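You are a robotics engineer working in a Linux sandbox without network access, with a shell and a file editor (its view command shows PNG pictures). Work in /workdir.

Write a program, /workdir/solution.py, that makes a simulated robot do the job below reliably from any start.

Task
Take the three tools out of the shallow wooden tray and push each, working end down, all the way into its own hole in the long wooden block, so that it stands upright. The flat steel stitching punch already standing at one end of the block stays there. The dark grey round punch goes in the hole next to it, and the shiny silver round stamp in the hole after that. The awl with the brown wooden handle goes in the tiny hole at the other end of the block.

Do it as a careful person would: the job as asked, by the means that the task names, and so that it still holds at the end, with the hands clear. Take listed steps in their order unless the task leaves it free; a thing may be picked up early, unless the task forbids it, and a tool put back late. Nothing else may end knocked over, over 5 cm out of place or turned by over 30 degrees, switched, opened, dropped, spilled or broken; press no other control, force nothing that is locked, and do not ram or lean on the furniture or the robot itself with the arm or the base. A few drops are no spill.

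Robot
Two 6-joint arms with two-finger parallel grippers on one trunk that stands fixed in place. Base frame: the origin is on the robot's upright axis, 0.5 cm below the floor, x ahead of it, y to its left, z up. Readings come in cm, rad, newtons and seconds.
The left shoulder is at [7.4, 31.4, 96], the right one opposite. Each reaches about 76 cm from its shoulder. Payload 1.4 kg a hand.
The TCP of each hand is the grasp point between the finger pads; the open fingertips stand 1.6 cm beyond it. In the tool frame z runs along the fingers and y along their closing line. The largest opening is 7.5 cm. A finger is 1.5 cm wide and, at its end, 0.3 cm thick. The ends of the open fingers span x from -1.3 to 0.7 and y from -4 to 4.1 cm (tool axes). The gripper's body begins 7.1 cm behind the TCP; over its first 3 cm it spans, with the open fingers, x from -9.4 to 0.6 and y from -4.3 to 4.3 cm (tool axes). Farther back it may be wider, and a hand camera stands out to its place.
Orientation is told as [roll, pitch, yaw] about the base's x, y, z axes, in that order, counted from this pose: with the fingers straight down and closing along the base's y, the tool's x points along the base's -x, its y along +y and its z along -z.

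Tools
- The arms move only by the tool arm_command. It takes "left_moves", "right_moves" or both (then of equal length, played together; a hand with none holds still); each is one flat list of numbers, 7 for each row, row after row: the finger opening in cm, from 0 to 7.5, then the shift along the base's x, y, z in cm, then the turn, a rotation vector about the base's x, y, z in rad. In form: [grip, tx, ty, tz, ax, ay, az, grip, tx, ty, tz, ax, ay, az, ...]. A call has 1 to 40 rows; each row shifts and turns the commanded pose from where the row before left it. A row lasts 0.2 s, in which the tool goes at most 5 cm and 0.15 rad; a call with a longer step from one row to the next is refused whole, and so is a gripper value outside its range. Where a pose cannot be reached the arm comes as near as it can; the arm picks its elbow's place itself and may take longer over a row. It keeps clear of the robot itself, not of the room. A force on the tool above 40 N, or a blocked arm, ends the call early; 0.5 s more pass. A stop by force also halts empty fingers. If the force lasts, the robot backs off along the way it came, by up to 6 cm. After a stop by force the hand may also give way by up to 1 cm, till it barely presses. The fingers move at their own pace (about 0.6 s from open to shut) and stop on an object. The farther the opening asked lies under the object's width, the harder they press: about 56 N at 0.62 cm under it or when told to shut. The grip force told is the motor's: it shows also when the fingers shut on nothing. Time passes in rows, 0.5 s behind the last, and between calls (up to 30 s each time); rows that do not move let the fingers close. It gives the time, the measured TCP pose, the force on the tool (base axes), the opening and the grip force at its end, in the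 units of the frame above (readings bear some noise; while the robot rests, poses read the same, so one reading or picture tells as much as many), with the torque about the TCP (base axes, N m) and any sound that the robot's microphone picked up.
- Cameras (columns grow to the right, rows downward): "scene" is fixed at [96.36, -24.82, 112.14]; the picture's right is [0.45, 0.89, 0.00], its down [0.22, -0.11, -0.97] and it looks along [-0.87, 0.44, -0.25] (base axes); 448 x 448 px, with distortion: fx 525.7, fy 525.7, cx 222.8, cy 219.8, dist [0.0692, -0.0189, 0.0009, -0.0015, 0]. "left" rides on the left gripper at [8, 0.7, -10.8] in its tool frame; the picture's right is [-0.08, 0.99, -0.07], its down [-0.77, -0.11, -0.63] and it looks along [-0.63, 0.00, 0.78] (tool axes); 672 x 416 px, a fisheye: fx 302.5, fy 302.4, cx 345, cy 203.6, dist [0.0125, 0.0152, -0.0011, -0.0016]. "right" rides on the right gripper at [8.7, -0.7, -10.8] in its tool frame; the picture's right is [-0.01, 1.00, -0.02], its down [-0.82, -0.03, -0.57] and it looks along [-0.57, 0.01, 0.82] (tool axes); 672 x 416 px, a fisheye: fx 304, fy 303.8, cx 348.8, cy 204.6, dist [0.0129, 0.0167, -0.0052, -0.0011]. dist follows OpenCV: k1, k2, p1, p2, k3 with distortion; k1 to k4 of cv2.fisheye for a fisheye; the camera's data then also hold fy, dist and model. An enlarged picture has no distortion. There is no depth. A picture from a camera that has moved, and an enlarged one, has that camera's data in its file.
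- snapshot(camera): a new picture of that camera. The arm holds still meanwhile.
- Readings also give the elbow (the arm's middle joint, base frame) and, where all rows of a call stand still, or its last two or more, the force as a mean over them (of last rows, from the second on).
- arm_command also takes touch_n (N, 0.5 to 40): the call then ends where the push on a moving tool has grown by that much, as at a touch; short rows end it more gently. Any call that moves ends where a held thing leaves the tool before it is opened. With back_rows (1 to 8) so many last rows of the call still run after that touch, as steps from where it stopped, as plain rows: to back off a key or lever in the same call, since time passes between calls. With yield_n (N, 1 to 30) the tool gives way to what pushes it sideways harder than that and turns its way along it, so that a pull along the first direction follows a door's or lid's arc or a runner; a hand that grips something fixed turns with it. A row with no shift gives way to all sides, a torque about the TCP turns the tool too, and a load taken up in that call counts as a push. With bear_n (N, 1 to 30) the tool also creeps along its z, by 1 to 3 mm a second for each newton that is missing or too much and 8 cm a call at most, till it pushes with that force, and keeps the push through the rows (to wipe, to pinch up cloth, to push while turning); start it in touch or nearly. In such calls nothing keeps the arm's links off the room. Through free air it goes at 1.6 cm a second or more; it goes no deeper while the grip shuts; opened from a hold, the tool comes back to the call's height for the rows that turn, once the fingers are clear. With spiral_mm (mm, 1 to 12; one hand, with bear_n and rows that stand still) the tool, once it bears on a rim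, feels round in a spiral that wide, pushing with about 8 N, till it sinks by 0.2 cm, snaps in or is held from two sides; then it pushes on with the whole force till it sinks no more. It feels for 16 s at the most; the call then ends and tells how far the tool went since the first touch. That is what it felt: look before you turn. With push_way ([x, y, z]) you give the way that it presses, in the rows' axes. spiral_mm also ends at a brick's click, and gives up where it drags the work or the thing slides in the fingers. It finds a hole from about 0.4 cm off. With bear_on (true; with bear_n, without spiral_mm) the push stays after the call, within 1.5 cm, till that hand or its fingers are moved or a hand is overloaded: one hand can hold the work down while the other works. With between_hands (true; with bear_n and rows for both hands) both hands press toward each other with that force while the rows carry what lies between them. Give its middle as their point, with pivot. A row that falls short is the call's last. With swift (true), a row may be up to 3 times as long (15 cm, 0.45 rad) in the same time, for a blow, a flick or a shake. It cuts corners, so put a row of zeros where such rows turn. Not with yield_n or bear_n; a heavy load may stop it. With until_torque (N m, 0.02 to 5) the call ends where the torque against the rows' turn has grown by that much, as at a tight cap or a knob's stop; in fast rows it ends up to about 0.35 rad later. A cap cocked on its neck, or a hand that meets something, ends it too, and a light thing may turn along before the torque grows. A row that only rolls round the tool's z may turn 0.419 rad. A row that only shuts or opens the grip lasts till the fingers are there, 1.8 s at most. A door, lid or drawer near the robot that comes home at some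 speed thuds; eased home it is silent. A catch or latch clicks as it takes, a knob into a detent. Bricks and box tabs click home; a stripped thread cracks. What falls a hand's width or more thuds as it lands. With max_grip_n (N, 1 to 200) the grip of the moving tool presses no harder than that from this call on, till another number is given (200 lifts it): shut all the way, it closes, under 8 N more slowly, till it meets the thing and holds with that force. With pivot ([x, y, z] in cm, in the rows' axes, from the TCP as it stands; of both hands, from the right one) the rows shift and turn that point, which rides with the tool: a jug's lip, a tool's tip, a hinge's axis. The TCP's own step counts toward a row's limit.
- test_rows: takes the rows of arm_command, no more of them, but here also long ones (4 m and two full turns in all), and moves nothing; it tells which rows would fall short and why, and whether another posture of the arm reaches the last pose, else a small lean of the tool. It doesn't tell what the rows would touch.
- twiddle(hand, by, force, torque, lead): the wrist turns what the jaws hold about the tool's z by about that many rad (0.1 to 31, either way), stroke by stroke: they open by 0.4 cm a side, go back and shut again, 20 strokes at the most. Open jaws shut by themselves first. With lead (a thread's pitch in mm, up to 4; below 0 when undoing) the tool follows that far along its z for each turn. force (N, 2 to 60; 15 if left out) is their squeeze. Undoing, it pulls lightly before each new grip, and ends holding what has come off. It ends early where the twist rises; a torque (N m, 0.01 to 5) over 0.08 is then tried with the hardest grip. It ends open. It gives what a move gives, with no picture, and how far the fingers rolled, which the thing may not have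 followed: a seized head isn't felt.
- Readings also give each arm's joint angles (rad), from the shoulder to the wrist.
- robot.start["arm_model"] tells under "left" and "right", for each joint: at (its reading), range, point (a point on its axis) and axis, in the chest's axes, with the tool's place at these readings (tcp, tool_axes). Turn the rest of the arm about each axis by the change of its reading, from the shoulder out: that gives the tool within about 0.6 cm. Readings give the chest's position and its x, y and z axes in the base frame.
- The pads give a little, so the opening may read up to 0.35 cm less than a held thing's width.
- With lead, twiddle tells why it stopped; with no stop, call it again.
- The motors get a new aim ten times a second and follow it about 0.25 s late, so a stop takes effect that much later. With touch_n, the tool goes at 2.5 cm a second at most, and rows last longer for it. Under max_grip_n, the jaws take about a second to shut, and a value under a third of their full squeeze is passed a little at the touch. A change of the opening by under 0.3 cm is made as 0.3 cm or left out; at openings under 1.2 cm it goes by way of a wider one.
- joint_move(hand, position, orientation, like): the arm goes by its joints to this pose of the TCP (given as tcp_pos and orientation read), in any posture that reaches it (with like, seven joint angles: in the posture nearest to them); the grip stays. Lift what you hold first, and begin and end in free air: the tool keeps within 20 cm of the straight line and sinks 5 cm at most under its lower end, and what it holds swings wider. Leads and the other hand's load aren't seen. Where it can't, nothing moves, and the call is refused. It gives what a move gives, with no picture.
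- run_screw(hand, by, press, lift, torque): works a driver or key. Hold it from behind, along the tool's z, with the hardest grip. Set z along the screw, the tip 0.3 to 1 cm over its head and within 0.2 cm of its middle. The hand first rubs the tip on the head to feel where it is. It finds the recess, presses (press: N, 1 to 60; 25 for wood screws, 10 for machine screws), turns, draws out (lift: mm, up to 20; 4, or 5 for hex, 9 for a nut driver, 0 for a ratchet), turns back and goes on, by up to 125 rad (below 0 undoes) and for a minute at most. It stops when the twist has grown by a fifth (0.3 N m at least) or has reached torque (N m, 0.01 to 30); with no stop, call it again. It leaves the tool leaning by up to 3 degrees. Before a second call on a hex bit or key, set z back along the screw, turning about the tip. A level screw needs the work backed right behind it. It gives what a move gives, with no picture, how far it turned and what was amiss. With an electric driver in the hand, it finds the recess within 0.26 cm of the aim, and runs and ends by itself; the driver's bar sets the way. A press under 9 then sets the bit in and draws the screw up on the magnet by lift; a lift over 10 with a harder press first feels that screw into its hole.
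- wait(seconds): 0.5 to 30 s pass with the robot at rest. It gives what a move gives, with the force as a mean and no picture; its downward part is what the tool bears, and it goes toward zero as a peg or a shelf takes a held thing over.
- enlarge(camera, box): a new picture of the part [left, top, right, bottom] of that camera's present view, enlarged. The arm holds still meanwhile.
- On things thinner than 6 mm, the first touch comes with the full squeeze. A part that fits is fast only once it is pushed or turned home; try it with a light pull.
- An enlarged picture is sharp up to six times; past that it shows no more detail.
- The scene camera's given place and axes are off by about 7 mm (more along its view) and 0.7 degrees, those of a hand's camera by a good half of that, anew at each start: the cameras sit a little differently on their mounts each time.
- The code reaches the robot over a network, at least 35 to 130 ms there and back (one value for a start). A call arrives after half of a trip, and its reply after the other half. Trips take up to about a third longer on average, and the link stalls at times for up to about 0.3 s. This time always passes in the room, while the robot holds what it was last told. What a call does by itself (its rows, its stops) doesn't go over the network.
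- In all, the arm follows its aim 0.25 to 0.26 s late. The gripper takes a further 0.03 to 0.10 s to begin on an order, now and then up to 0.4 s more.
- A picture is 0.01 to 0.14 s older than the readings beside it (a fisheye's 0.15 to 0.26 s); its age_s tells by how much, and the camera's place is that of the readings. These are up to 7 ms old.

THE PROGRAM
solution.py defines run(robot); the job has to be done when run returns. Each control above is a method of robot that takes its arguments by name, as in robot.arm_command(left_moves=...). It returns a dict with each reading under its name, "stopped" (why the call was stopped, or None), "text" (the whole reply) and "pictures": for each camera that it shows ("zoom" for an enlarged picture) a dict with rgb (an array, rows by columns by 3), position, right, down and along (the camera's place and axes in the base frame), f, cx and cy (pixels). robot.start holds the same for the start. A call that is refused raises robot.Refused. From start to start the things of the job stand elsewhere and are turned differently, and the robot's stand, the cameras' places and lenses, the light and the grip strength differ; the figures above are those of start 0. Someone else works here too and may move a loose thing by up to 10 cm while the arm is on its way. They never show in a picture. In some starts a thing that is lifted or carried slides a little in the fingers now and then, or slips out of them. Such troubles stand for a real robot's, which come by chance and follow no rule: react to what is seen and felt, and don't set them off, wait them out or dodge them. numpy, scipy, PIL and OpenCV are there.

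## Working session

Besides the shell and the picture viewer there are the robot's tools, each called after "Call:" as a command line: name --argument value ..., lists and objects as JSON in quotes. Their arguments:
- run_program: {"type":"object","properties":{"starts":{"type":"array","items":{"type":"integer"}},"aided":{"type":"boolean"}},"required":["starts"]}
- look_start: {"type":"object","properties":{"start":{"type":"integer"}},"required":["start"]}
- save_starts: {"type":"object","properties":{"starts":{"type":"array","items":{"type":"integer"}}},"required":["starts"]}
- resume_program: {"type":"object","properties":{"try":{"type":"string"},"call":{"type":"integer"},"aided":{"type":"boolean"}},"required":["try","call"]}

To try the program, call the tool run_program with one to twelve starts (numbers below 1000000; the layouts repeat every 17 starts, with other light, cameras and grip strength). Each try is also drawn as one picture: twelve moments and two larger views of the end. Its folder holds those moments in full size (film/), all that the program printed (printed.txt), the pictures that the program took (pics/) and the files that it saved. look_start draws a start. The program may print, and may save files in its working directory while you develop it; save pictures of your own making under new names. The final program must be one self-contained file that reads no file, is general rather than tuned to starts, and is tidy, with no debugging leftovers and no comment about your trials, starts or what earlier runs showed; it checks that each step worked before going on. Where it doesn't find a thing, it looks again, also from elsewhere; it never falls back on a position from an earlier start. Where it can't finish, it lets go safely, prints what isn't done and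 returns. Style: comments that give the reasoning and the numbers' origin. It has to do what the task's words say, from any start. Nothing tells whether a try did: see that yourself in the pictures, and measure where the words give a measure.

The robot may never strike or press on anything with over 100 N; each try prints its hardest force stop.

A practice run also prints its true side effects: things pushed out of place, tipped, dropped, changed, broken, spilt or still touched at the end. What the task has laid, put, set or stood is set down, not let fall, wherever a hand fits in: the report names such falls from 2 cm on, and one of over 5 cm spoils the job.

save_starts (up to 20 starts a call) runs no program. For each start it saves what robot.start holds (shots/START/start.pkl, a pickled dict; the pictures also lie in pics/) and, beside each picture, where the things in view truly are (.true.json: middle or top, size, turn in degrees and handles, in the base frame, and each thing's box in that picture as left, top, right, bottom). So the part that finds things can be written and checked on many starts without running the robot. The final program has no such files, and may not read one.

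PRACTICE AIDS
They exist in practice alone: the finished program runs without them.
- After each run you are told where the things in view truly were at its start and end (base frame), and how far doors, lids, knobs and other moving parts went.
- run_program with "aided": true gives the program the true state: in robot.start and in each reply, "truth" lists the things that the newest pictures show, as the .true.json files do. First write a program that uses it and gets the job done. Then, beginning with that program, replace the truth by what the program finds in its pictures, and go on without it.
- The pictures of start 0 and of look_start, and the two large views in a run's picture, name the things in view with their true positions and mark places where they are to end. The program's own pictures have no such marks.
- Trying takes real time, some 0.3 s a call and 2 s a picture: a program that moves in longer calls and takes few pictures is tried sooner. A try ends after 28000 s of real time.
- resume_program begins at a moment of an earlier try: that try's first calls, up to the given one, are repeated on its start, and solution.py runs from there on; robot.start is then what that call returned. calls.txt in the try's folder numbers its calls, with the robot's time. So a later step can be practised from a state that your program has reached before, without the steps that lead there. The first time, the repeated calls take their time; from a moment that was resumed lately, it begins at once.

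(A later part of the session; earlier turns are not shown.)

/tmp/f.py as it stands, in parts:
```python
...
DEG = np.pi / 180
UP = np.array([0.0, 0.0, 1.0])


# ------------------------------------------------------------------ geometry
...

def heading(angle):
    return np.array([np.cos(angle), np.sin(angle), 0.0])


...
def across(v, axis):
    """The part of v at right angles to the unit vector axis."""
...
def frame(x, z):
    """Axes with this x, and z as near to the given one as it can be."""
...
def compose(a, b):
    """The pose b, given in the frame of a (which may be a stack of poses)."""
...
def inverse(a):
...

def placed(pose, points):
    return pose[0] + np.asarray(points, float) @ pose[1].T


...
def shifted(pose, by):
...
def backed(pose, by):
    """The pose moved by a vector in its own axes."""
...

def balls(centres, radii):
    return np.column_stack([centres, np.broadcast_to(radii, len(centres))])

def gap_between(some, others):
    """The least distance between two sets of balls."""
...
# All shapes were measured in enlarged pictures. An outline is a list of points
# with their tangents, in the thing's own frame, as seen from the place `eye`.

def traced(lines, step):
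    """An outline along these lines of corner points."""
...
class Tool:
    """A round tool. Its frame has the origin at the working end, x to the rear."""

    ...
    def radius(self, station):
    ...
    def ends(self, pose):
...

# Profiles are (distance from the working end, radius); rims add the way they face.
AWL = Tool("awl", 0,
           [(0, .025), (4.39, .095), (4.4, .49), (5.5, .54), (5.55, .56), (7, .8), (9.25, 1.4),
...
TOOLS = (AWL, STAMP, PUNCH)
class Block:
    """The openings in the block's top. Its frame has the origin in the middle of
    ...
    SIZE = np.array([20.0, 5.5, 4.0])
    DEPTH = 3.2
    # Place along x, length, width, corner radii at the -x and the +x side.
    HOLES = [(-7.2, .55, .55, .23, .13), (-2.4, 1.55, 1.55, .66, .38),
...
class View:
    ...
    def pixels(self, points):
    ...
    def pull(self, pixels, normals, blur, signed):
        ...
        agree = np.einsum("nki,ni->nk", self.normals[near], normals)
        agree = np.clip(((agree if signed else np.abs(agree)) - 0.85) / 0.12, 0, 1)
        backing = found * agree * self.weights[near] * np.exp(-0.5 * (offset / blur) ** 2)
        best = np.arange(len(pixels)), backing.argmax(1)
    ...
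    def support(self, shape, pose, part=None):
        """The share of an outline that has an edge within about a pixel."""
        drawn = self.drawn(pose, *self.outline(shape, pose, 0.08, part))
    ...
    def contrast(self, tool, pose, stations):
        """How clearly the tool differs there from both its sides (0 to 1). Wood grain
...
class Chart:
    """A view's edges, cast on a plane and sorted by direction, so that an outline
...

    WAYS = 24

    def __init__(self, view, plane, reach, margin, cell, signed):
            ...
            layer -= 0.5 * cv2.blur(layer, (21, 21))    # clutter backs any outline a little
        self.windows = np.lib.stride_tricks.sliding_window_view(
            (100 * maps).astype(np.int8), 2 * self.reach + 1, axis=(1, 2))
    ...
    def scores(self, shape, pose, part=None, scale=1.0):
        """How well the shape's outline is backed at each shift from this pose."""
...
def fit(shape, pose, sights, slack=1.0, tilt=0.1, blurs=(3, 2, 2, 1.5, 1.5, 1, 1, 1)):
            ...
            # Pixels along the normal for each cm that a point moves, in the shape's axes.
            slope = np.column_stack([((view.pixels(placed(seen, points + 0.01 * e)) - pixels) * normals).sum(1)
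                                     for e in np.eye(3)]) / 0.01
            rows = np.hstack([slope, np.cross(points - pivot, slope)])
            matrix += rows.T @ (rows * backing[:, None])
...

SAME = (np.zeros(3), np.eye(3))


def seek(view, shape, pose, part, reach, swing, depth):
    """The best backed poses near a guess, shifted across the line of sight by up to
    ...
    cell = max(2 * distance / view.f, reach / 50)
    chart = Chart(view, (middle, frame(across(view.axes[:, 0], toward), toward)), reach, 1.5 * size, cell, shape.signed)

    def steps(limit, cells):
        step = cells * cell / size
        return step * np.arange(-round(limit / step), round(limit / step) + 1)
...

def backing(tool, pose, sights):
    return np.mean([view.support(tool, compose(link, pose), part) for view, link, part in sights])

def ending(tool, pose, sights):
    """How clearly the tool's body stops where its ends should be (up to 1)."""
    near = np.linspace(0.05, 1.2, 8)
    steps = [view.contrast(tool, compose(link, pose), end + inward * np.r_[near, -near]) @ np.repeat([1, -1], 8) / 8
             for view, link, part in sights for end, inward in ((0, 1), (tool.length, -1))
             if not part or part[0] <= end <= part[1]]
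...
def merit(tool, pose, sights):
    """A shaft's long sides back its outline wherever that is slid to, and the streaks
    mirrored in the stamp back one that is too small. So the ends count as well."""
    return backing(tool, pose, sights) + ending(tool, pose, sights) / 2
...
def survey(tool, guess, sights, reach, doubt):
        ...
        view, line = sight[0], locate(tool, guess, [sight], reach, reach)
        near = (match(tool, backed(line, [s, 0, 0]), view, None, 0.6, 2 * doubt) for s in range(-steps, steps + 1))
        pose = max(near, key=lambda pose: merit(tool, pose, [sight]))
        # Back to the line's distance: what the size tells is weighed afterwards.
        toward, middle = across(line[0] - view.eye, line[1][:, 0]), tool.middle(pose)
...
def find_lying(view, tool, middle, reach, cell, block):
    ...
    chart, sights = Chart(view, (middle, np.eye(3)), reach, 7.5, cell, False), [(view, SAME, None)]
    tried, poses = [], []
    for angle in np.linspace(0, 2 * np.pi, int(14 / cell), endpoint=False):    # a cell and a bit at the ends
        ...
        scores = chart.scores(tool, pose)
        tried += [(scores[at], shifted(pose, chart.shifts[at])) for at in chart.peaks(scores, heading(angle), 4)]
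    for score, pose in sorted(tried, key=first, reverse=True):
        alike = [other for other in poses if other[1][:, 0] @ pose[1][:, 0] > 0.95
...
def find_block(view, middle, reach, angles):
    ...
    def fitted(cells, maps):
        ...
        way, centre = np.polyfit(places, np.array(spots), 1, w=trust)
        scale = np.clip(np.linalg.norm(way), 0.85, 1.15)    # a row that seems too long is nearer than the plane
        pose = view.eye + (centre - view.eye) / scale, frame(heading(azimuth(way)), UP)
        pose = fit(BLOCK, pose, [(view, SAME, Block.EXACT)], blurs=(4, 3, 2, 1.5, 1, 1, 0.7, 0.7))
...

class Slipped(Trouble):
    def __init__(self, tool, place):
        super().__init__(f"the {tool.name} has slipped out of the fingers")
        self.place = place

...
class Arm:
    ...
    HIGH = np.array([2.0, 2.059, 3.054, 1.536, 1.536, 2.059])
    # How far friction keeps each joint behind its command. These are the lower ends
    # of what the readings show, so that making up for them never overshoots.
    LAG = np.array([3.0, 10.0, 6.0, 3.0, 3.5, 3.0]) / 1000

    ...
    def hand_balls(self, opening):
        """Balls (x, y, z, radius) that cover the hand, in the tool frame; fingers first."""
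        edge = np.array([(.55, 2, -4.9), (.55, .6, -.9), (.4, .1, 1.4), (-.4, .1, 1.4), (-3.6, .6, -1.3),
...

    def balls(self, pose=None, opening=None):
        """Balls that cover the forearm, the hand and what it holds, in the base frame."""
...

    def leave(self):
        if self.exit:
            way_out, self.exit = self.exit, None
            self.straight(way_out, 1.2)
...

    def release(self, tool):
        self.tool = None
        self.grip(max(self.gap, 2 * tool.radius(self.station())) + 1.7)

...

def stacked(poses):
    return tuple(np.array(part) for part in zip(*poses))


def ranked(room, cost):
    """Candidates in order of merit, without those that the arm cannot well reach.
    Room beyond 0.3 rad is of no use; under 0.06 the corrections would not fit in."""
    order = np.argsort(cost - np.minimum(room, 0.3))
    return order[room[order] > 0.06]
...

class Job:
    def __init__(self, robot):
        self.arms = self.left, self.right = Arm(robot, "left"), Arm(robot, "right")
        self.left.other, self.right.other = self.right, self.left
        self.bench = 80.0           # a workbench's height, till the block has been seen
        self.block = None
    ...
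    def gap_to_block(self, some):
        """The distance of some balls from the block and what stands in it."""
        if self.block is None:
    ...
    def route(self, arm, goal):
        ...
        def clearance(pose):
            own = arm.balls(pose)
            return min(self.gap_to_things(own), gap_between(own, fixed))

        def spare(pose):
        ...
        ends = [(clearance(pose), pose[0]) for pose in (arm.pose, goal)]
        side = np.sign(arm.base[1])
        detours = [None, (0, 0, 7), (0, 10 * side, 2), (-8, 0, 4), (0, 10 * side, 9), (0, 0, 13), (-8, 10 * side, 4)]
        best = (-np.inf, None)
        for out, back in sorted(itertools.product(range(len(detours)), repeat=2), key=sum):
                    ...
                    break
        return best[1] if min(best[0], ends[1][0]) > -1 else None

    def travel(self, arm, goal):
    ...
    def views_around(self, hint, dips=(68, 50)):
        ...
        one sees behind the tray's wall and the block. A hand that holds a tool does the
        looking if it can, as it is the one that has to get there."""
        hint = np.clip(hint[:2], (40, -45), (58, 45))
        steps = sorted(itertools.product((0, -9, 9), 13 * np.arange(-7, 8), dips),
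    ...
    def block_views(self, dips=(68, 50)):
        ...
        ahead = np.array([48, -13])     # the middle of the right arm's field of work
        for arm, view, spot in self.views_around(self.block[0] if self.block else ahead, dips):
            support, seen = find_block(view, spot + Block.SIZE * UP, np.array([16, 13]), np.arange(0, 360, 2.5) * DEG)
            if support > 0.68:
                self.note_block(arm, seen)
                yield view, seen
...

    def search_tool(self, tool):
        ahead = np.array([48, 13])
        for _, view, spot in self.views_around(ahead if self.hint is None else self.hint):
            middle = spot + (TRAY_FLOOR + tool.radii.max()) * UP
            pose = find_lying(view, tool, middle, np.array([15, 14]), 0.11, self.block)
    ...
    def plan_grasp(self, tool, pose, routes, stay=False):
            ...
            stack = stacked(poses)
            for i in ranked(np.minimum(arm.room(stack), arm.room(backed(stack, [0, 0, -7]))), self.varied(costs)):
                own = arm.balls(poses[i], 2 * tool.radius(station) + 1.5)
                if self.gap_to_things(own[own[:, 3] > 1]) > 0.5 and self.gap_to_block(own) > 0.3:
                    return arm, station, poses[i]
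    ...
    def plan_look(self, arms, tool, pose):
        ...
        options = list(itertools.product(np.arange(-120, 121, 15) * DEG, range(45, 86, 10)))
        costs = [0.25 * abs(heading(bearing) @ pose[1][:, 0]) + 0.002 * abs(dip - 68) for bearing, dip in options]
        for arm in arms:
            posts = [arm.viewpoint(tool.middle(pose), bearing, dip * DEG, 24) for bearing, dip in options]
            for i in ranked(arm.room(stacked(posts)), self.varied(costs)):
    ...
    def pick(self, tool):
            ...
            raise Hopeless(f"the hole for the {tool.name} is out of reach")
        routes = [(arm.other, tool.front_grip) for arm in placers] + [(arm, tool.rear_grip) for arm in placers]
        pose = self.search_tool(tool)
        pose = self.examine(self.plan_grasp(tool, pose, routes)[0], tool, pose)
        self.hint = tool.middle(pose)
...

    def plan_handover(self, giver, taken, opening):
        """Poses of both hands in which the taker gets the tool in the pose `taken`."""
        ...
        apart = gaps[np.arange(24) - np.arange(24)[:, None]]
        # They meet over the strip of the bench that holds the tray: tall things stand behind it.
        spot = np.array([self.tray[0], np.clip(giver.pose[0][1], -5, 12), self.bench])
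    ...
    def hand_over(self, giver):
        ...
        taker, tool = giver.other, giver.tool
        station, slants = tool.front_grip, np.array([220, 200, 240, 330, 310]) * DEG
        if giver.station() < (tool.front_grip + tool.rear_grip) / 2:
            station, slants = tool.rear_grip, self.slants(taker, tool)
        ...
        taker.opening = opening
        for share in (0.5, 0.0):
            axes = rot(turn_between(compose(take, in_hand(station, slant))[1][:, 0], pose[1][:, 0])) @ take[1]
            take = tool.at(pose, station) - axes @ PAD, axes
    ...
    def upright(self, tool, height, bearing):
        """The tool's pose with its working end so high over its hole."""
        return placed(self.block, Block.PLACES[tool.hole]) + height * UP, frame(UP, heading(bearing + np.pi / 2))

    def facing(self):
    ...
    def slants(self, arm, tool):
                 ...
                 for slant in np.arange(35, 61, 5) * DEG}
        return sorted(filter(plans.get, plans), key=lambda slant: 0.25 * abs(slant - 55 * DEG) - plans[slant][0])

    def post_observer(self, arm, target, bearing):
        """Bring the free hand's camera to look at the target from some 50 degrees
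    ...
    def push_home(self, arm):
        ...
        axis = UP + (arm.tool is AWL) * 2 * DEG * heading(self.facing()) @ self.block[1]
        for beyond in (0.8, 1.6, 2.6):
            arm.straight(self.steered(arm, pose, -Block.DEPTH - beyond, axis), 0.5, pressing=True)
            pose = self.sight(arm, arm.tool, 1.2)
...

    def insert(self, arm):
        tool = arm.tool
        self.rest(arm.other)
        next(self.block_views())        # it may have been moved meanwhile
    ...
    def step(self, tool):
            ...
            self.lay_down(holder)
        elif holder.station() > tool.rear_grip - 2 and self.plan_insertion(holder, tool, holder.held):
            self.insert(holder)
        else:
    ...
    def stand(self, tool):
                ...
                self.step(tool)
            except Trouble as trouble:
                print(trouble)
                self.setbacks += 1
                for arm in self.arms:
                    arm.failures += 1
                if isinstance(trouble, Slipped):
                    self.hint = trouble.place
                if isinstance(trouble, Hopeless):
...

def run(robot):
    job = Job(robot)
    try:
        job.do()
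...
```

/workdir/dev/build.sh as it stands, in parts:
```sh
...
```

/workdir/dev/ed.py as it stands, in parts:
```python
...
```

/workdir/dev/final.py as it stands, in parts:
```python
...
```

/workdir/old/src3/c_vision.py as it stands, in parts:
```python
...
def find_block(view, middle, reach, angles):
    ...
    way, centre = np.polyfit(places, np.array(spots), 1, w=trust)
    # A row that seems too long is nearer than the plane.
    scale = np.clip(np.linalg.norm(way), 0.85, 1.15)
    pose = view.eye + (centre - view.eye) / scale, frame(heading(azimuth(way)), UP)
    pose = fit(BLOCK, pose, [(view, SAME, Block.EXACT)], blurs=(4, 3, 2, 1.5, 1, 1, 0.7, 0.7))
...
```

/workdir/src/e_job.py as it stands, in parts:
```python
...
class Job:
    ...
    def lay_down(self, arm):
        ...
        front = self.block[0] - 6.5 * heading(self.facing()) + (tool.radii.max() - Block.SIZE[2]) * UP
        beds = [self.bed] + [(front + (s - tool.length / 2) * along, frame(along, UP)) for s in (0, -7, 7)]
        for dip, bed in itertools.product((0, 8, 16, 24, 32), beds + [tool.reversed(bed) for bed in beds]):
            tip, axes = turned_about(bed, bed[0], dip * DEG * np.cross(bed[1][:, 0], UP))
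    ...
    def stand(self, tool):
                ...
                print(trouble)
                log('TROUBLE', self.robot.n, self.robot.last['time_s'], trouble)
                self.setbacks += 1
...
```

View /workdir/runs/022_start315/film.png

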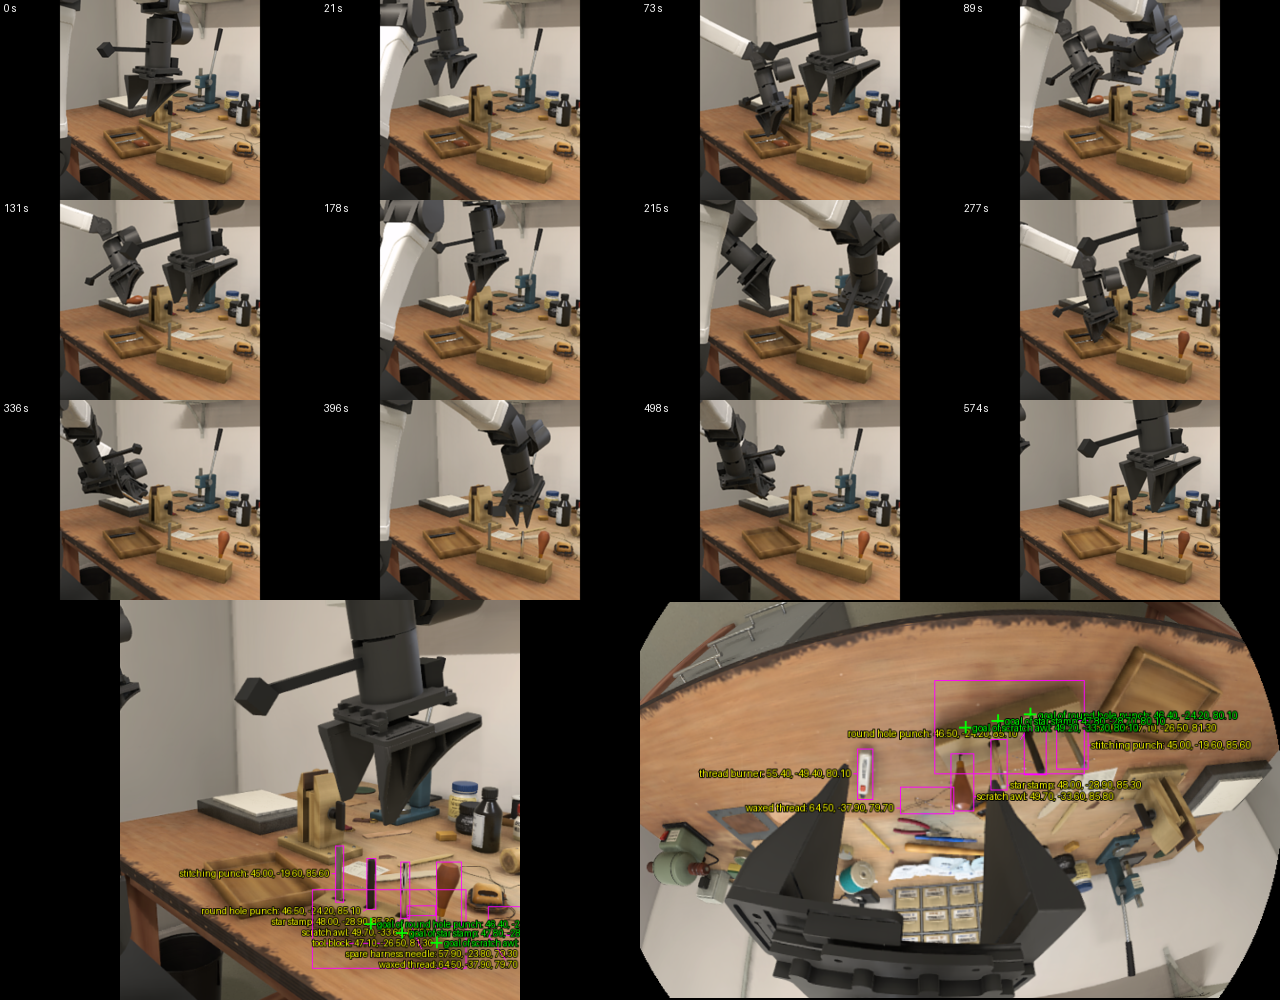

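```bash
cd /workdir && cp -r src old/src7 && python - <<'E'
exec(open('dev/ed.py').read())
with Ed('a_head') as e:
    e.sub('''def heading(angle):
''','''def heading(angle):
    """The level direction at this angle from the base's x; azimuth is its inverse."""
''')
    e.sub('''def placed(pose, points):
''','''def placed(pose, points):
    """Points that are given in the frame of this pose."""
''')
    e.sub('''def balls(centres, radii):
''','''def stacked(poses):
    """Many poses as one pair of arrays."""
    return tuple(np.array(part) for part in zip(*poses))


def balls(centres, radii):
    """Rows of x, y, z and radius: the form in which room for a body is checked."""
''')
    e.sub('''UP = np.array([0.0, 0.0, 1.0])
''','''UP = np.array([0.0, 0.0, 1.0])
SAME = (np.zeros(3), np.eye(3))     # the pose that changes nothing
''')
with Ed('b_things') as e:
    e.sub('''    """A round tool. Its frame has the origin at the working end, x to the rear."""''',
          '''    """A round tool. Its frame has the origin at the working end and x to the rear;
    a station is a distance along that axis."""''')
    e.sub('''# Profiles are (distance from the working end, radius); rims add the way they face.
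''','''# Profiles are (station, radius); rims add the way they face. The two grips are over 4 cm
# apart, to leave room for both hands. On the awl they are the collar and the handle's
# widest part, for the fingers would slide off the cone between them.
''')
    e.sub('''# with their tangents, in the thing's own frame, as seen from the place `eye`.
''','''# with their tangents, in the thing's own frame, as seen from the place `eye`;
# `part` picks what of it is in sight.
''')
    e.sub('''    DEPTH = 3.2
''','''    DEPTH = 3.2         # a tool's length less what shows of it when it stands on the bottom
''')
with Ed('c_vision') as e:
    e.sub('''SAME = (np.zeros(3), np.eye(3))


''','')
    e.sub('''        agree = np.clip(((agree if signed else np.abs(agree)) - 0.85) / 0.12, 0, 1)
''','''        # An edge counts in full within 14 degrees of the outline's direction, and not beyond 32.
        agree = np.clip(((agree if signed else np.abs(agree)) - 0.85) / 0.12, 0, 1)
''')
    e.sub('''        """The share of an outline that has an edge within about a pixel."""''',
          '''        """The share of an outline that has an edge within about a pixel: 0.8 or more for
        the crisp holes, 0.5 or more for a tool, and up to 0.4 on wood grain or clutter."""''')
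    e.sub('''    WAYS = 24
''','''    WAYS = 24       # 15 degrees each: about as well as an edge's direction is known
''')
    e.sub('''        self.windows = np.lib''','''        # Kept as whole percents, which add up much faster.
        self.windows = np.lib''')
    e.sub('''            slope = np.column_stack([((view.pixels(placed(seen, points + 0.01 * e)) - pixels) * normals).sum(1)
                                     for e in np.eye(3)]) / 0.01
''','''            nudged = view.pixels(placed(seen, points + 0.01 * np.eye(3)[:, None]))
            slope = ((nudged - pixels) * normals).sum(-1).T / 0.01
''')
    e.sub('''    chart = Chart(view, (middle, frame(across(view.axes[:, 0], toward), toward)), reach, 1.5 * size, cell, shape.signed)

    def steps(limit, cells):
''','''    plane = middle, frame(across(view.axes[:, 0], toward), toward)
    chart = Chart(view, plane, reach, 1.5 * size, cell, shape.signed)

    def steps(limit, cells):
        """Turns or scalings in steps that move the outline's far ends by so many cells."""
''')
    e.sub('''def backing(tool, pose, sights):
''','''# ------------------------------------------------------------ finding things

def backing(tool, pose, sights):
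''')
    e.sub('''    near = np.linspace(0.05, 1.2, 8)
    steps = [view.contrast(tool, compose(link, pose), end + inward * np.r_[near, -near]) @ np.repeat([1, -1], 8) / 8
''','''    near, signs = np.linspace(0.05, 1.2, 8), np.repeat([1, -1], 8) / 8
    steps = [view.contrast(tool, compose(link, pose), end + inward * np.r_[near, -near]) @ signs
''')
    e.sub('''    mirrored in the stamp back one that is too small. So the ends count as well."""''',
          '''    mirrored in the stamp back one that is too small. So the ends count as well. A tool
    in plain view comes to about 1, one partly behind a finger to 0.6."""''')
    e.sub('''        near = (match(tool, backed(line, [s, 0, 0]), view, None, 0.6, 2 * doubt) for s in range(-steps, steps + 1))
''','''        near = (match(tool, backed(line, [s, 0, 0]), view, None, 0.6, 2 * doubt)
                for s in range(-steps, steps + 1))
''')
    e.sub('''        tried += [(scores[at], shifted(pose, chart.shifts[at])) for at in chart.peaks(scores, heading(angle), 4)]
''','''        for at in chart.peaks(scores, heading(angle), 4):
            rough.append((scores[at], shifted(pose, chart.shifts[at])))
    # Pencils, rules and the tray's edges score well too, so a good many are looked at closely.
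''')
    e.sub("tried, poses = [], []","rough, poses = [], []"); e.sub("sorted(tried, key","sorted(rough, key")
    e.sub('''        scale = np.clip(np.linalg.norm(way), 0.85, 1.15)    # a row that seems too long is nearer than the plane
''','''        # A row that seems too long is nearer than the plane.
        scale = np.clip(np.linalg.norm(way), 0.85, 1.15)
''')
with Ed('d_arm') as e:
    e.sub('''    # How far friction keeps each joint behind its command. These are the lower ends
    # of what the readings show, so that making up for them never overshoots.
''','''    # How far friction keeps each joint's reading behind its command at the least, so that
    # making up for it never overshoots.
''')
    e.sub('''class Slipped(Trouble):
''','''class Slipped(Trouble):
    """The fingers are empty; `place` is where the tool would be if they were not."""

''')
    e.between('''        """Balls (x, y, z, radius) that cover the hand''','''    def balls(self, pose=None''','''        """Balls that cover the hand as the pictures show it, in the tool frame."""
        finger = np.array([(.55, 2, -4.9), (.55, .6, -.9), (.4, .1, 1.4), (-.4, .1, 1.4), (-3.6, .6, -1.3),
                           (-9.4, 2, -4.8)]) + [0, opening / 2, 0]
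        plate = np.array([(-.7, 3, -6.7), (-8.1, 3, -6.7), (-8.1, -3, -6.7), (-.7, -3, -6.7), (-.7, 3, -6.7)])
        motors = [(-4.4, 0, -10, 3.3), (-4.4, 0, -13.5, 3.4), (-4.4, 0, -17, 3.8)]
        camera = [(1.5, 0, -11.7, 1.3), (5, 0, -11.7, 1.3), (8.9, 0, -11.7, 2.2)]
        return np.vstack([balls(traced([finger, finger * [1, -1, 1]], 1.0)[0], 0.3),
                          balls(traced([plate], 1.8)[0], 1.6), motors, camera])

''')
    e.sub('''    def leave(self):
''','''    def leave(self):
        """Back out of a tight place, if the hand is in one."""
''')
    e.sub('''    def release(self, tool):
''','''    def release(self, tool):
        """Open just enough to come off, so that the fingers stay off the next tool."""
''')
with Ed('e_job') as e:
    e.sub('''def stacked(poses):
    return tuple(np.array(part) for part in zip(*poses))


''','')
    e.sub('''class Job:
''','''class Job:
    """What is known of the bench, and the steps. Each step checks its outcome and
    raises Trouble if that is amiss."""

''')
    e.sub('''        """The distance of some balls from the block and what stands in it."""''',
          '''        """The distance of some balls from the block and what stands in it, up to 8.5 cm high."""''')
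    e.sub('''        side = np.sign(arm.base[1])
        detours = [None, (0, 0, 7), (0, 10 * side, 2), (-8, 0, 4), (0, 10 * side, 9), (0, 0, 13), (-8, 10 * side, 4)]
''','''        side = 10 * np.sign(arm.base[1])    # detours lead up, to the arm's own side, or back
        detours = [None, (0, 0, 7), (0, side, 2), (-8, 0, 4), (0, side, 9), (0, 0, 13), (-8, side, 4)]
''')
    e.sub('''        return best[1] if min(best[0], ends[1][0]) > -1 else None
''','''        return best[1] if min(best[0], ends[1][0]) > -1 else None       # the balls are that generous
''')
    e.sub('''        looking if it can, as it is the one that has to get there."""
''','''        looking if it can, as it is the one that has to get there. With the fingers down,
        the hands reach about 60 cm ahead and 50 cm to either side."""
''')
    e.sub('''        for arm, view, spot in self.views_around(self.block[0] if self.block else ahead, dips):
            support, seen = find_block(view, spot + Block.SIZE * UP, np.array([16, 13]), np.arange(0, 360, 2.5) * DEG)
''','''        angles = np.arange(0, 360, 2.5) * DEG
        for arm, view, spot in self.views_around(self.block[0] if self.block else ahead, dips):
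            support, seen = find_block(view, spot + Block.SIZE * UP, np.array([16, 13]), angles)
''')
    e.sub("            if support > 0.68:\n","            if support > 0.68:          # more than two of the three holes could give\n")
    e.sub('''    def search_tool(self, tool):
        ahead = np.array([48, 13])
''','''    def search_tool(self, tool):
        """The rough pose of a lying tool."""
        ahead = np.array([48, 13])      # the middle of the left arm's field of work
''')
    e.sub('''            own = arm.balls(pose)
            return min(2.5, 25 * arm.room(pose), self.gap_to_things(own), gap_between(own, fixed) - 2 if held else 9)
''','''            """The room around a pose in cm, up to what is enough; a link is 25 cm long."""
            own = arm.balls(pose)
            to_other = gap_between(own, fixed) - 2 if held else np.inf
            return min(2.5, 25 * arm.room(pose), self.gap_to_things(own), to_other)
''')
    e.sub('''            for i in ranked(np.minimum(arm.room(stack), arm.room(backed(stack, [0, 0, -7]))), self.varied(costs)):
                own = arm.balls(poses[i], 2 * tool.radius(station) + 1.5)
''','''            room = np.minimum(arm.room(stack), arm.room(backed(stack, [0, 0, -7])))
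            for i in ranked(room, self.varied(costs)):
                own = arm.balls(poses[i], 2 * tool.radius(station) + 1.5)
                # Only the fingers, whose balls are the small ones, may come below the tray's rim.
''')
    e.sub('''        costs = [0.25 * abs(heading(bearing) @ pose[1][:, 0]) + 0.002 * abs(dip - 68) for bearing, dip in options]
''','''        costs = [0.25 * abs(heading(bearing) @ pose[1][:, 0]) + 0.002 * abs(dip - 68)
                 for bearing, dip in options]
''')
    e.sub('''        routes = [(arm.other, tool.front_grip) for arm in placers] + [(arm, tool.rear_grip) for arm in placers]
''','''        routes = [(arm.other, tool.front_grip) for arm in placers]
        routes += [(arm, tool.rear_grip) for arm in placers]
''')
    e.sub('''        return placed(self.block, Block.PLACES[tool.hole]) + height * UP, frame(UP, heading(bearing + np.pi / 2))
''','''        hole = placed(self.block, Block.PLACES[tool.hole])
        return hole + height * UP, frame(UP, heading(bearing + np.pi / 2))
''')
    e.sub('''        return sorted(filter(plans.get, plans), key=lambda slant: 0.25 * abs(slant - 55 * DEG) - plans[slant][0])
''','''        return sorted(filter(plans.get, plans),
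                      key=lambda slant: 0.25 * abs(slant - 55 * DEG) - plans[slant][0])
''')
    e.between('''    def plan_handover(self''','''        # They meet over the strip''','''    def hands_apart(self, giver, taken, opening):
        """The gap between the hands for each spin of the giver (rows) and of the taker
        (columns) round the tool, with 0.6 cm added to their bodies for the arms' errors."""
        own, hand = giver.hand_balls(giver.gap + 2), giver.other.hand_balls(opening)
        own = balls(placed(inverse(giver.held), own[:, :3]), own[:, 3] + 0.6 * (own[:, 3] > 1))
        radii = hand[:, 3] + 0.6 * (hand[:, 3] > 1)
        near, far = (placed(inverse(taken), hand[:, :3] + back) for back in (0, STAND_OFF))
        gaps = np.array([min(gap_between(own, balls(near @ spin.T, radii)),
                             gap_between(own, balls(far @ spin.T, radii)) - 1) for spin in SPINS])
        spins = np.arange(len(SPINS))
        return gaps[spins - spins[:, None]]

    def plan_handover(self, giver, taken, opening):
        """Poses of both hands in which the taker gets the tool in the pose `taken`: low over
        the bench, with room in all joints, short ways, and the hands well apart."""
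        taker, tool = giver.other, giver.tool
        apart = self.hands_apart(giver, taken, opening)
''')
    e.sub('''        for share in (0.5, 0.0):
''','''        for share in (0.5, 0.0):        # half way for another look, then round the tool
''')
    e.sub('''        station, slants = tool.front_grip, np.array([220, 200, 240, 330, 310]) * DEG
''','''        # In these slants the rear end points away from the hand, free for the other one.
        station, slants = tool.front_grip, np.array([220, 200, 240, 330, 310]) * DEG
''')
    e.sub('''        for beyond in (0.8, 1.6, 2.6):
''','''        for beyond in (0.8, 1.6, 2.6):      # pushes of about 6, 13 and 20 N
''')
    e.sub('''    def insert(self, arm):
''','''    def insert(self, arm):
        """Put the held tool into its hole, let go, and look whether it stands there."""
''')
    e.between('''        elif holder.station() > tool.rear_grip - 2''','''            self.insert(holder)''','''        elif (holder.station() > holder.tool.rear_grip - 2
              and self.plan_insertion(holder, holder.tool, holder.held)):
''')
    e.sub('''            except Trouble as trouble:
                print(trouble)
                log('TROUBLE\'''','''            except (Trouble, ValueError) as trouble:    # the latter from a view with no outline to fit
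                print(trouble)
                log('TROUBLE\'''')
    e.between('''        for arm in self.arms:
            arm.leave()
        for arm in self.arms:
            if arm.tool:''','''        for arm in self.arms:
            self.calibrate''','''        self.let_go()

    def let_go(self):
        """Get the hands out of any tight place, and lay down what they still hold."""
        for _ in range(3):
            try:
                for arm in sorted(self.arms, key=lambda arm: bool(arm.tool)):
                    arm.leave()
                    if arm.tool:
                        self.lay_down(arm)
                return
            except Trouble as trouble:
                print(trouble)

    def do(self):
        """Stand all three tools, with a second round for any that the last look misses."""
''')
    e.sub('''def run(robot):
''','''def run(robot):
    """Do the job, and print what of it is left undone."""
''')
    e.sub('''    except Trouble as trouble:
        print(trouble)
    for tool in TOOLS:''','''    except (Trouble, ValueError) as trouble:
        print(trouble)
    for tool in TOOLS:''')
E
python dev/final.py /tmp/f.py 110; grep -n -i -E "start[s ]|trial|tries|earlier|debug|DEV|truth|log\(|show\(|open\(" /tmp/f.py; python - <<'E'
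import ast,builtins,re
t=open('/tmp/f.py').read(); m=ast.parse(t)
defs=[n.name for n in ast.walk(m) if isinstance(n,(ast.FunctionDef,ast.ClassDef))]
print('unused',[d for d in set(defs) if len(re.findall(r'\b'+d+r'\b',t))<=defs.count(d)])
st={n.id for n in ast.walk(m) if isinstance(n,ast.Name) and isinstance(n.ctx,ast.Store)}|set(defs)|{a.arg for a in ast.walk(m) if isinstance(a,ast.arg)}
print('undefined',{n.id for n in ast.walk(m) if isinstance(n,ast.Name)}-st-set(dir(builtins)))
for f in ast.walk(m):
    if isinstance(f,ast.FunctionDef):
        s={n.id for n in ast.walk(f) if isinstance(n,ast.Name) and isinstance(n.ctx,ast.Store)}|{a.arg for a in f.args.args}; l={n.id for n in ast.walk(f) if isinstance(n,ast.Name) and isinstance(n.ctx,ast.Load)}
        if s-l-{'_','self'}: print(f.name,s-l)
E
```

```text
1597 lines
1392 114 poses = [arm.viewpoint(target, bearing + side * turn * DEG, dip * DEG, far) for turn, dip, far in options]
165:        s = np.arange(start + step / 2, end, step)
183:            if start <= station <= end:
350:        own, beside = (np.log(colours) for colours in self.cuts(tool, pose, stations))
872:        return start + (goal - start) * eased(8 * pace)
1220:        may ride up over it, or land on the tray's rim; so further tries go deeper, open
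1450:        for tries in range(14):
1451:            pose = self.sight(arm, tool, 1.2 if tries else 2.2)
1457:            if 0.15 < height < 1.2 and np.abs(aside).max() < 0.1 + 0.01 * tries:
unused ['run']
undefined {'itertools', 'trouble', 'cv2', 'cdist', 'np', 'slip', 'cKDTree', 'Rotation', 'refusal'}
outline {'eye'}
outline {'part', 'eye'}
```

```bash
cd /workdir && python - <<'E'
exec(open('dev/ed.py').read())
with Ed('e_job') as e:
    e.sub("""        poses = [arm.viewpoint(target, bearing + side * turn * DEG, dip * DEG, far) for turn, dip, far in options]
""","""        poses = [arm.viewpoint(target, bearing + side * turn * DEG, dip * DEG, far)
                 for turn, dip, far in options]
""")
    e.sub("""        beds = [self.bed] + [(front + (s - tool.length / 2) * along, frame(along, UP)) for s in (0, -7, 7)]
""","""        beds = [self.bed] if self.bed else []
        beds += [(front + (aside - tool.length / 2) * along, frame(along, UP)) for aside in (0, -7, 7)]
""")
E
sh dev/build.sh
```

```text
1674 solution.py
```

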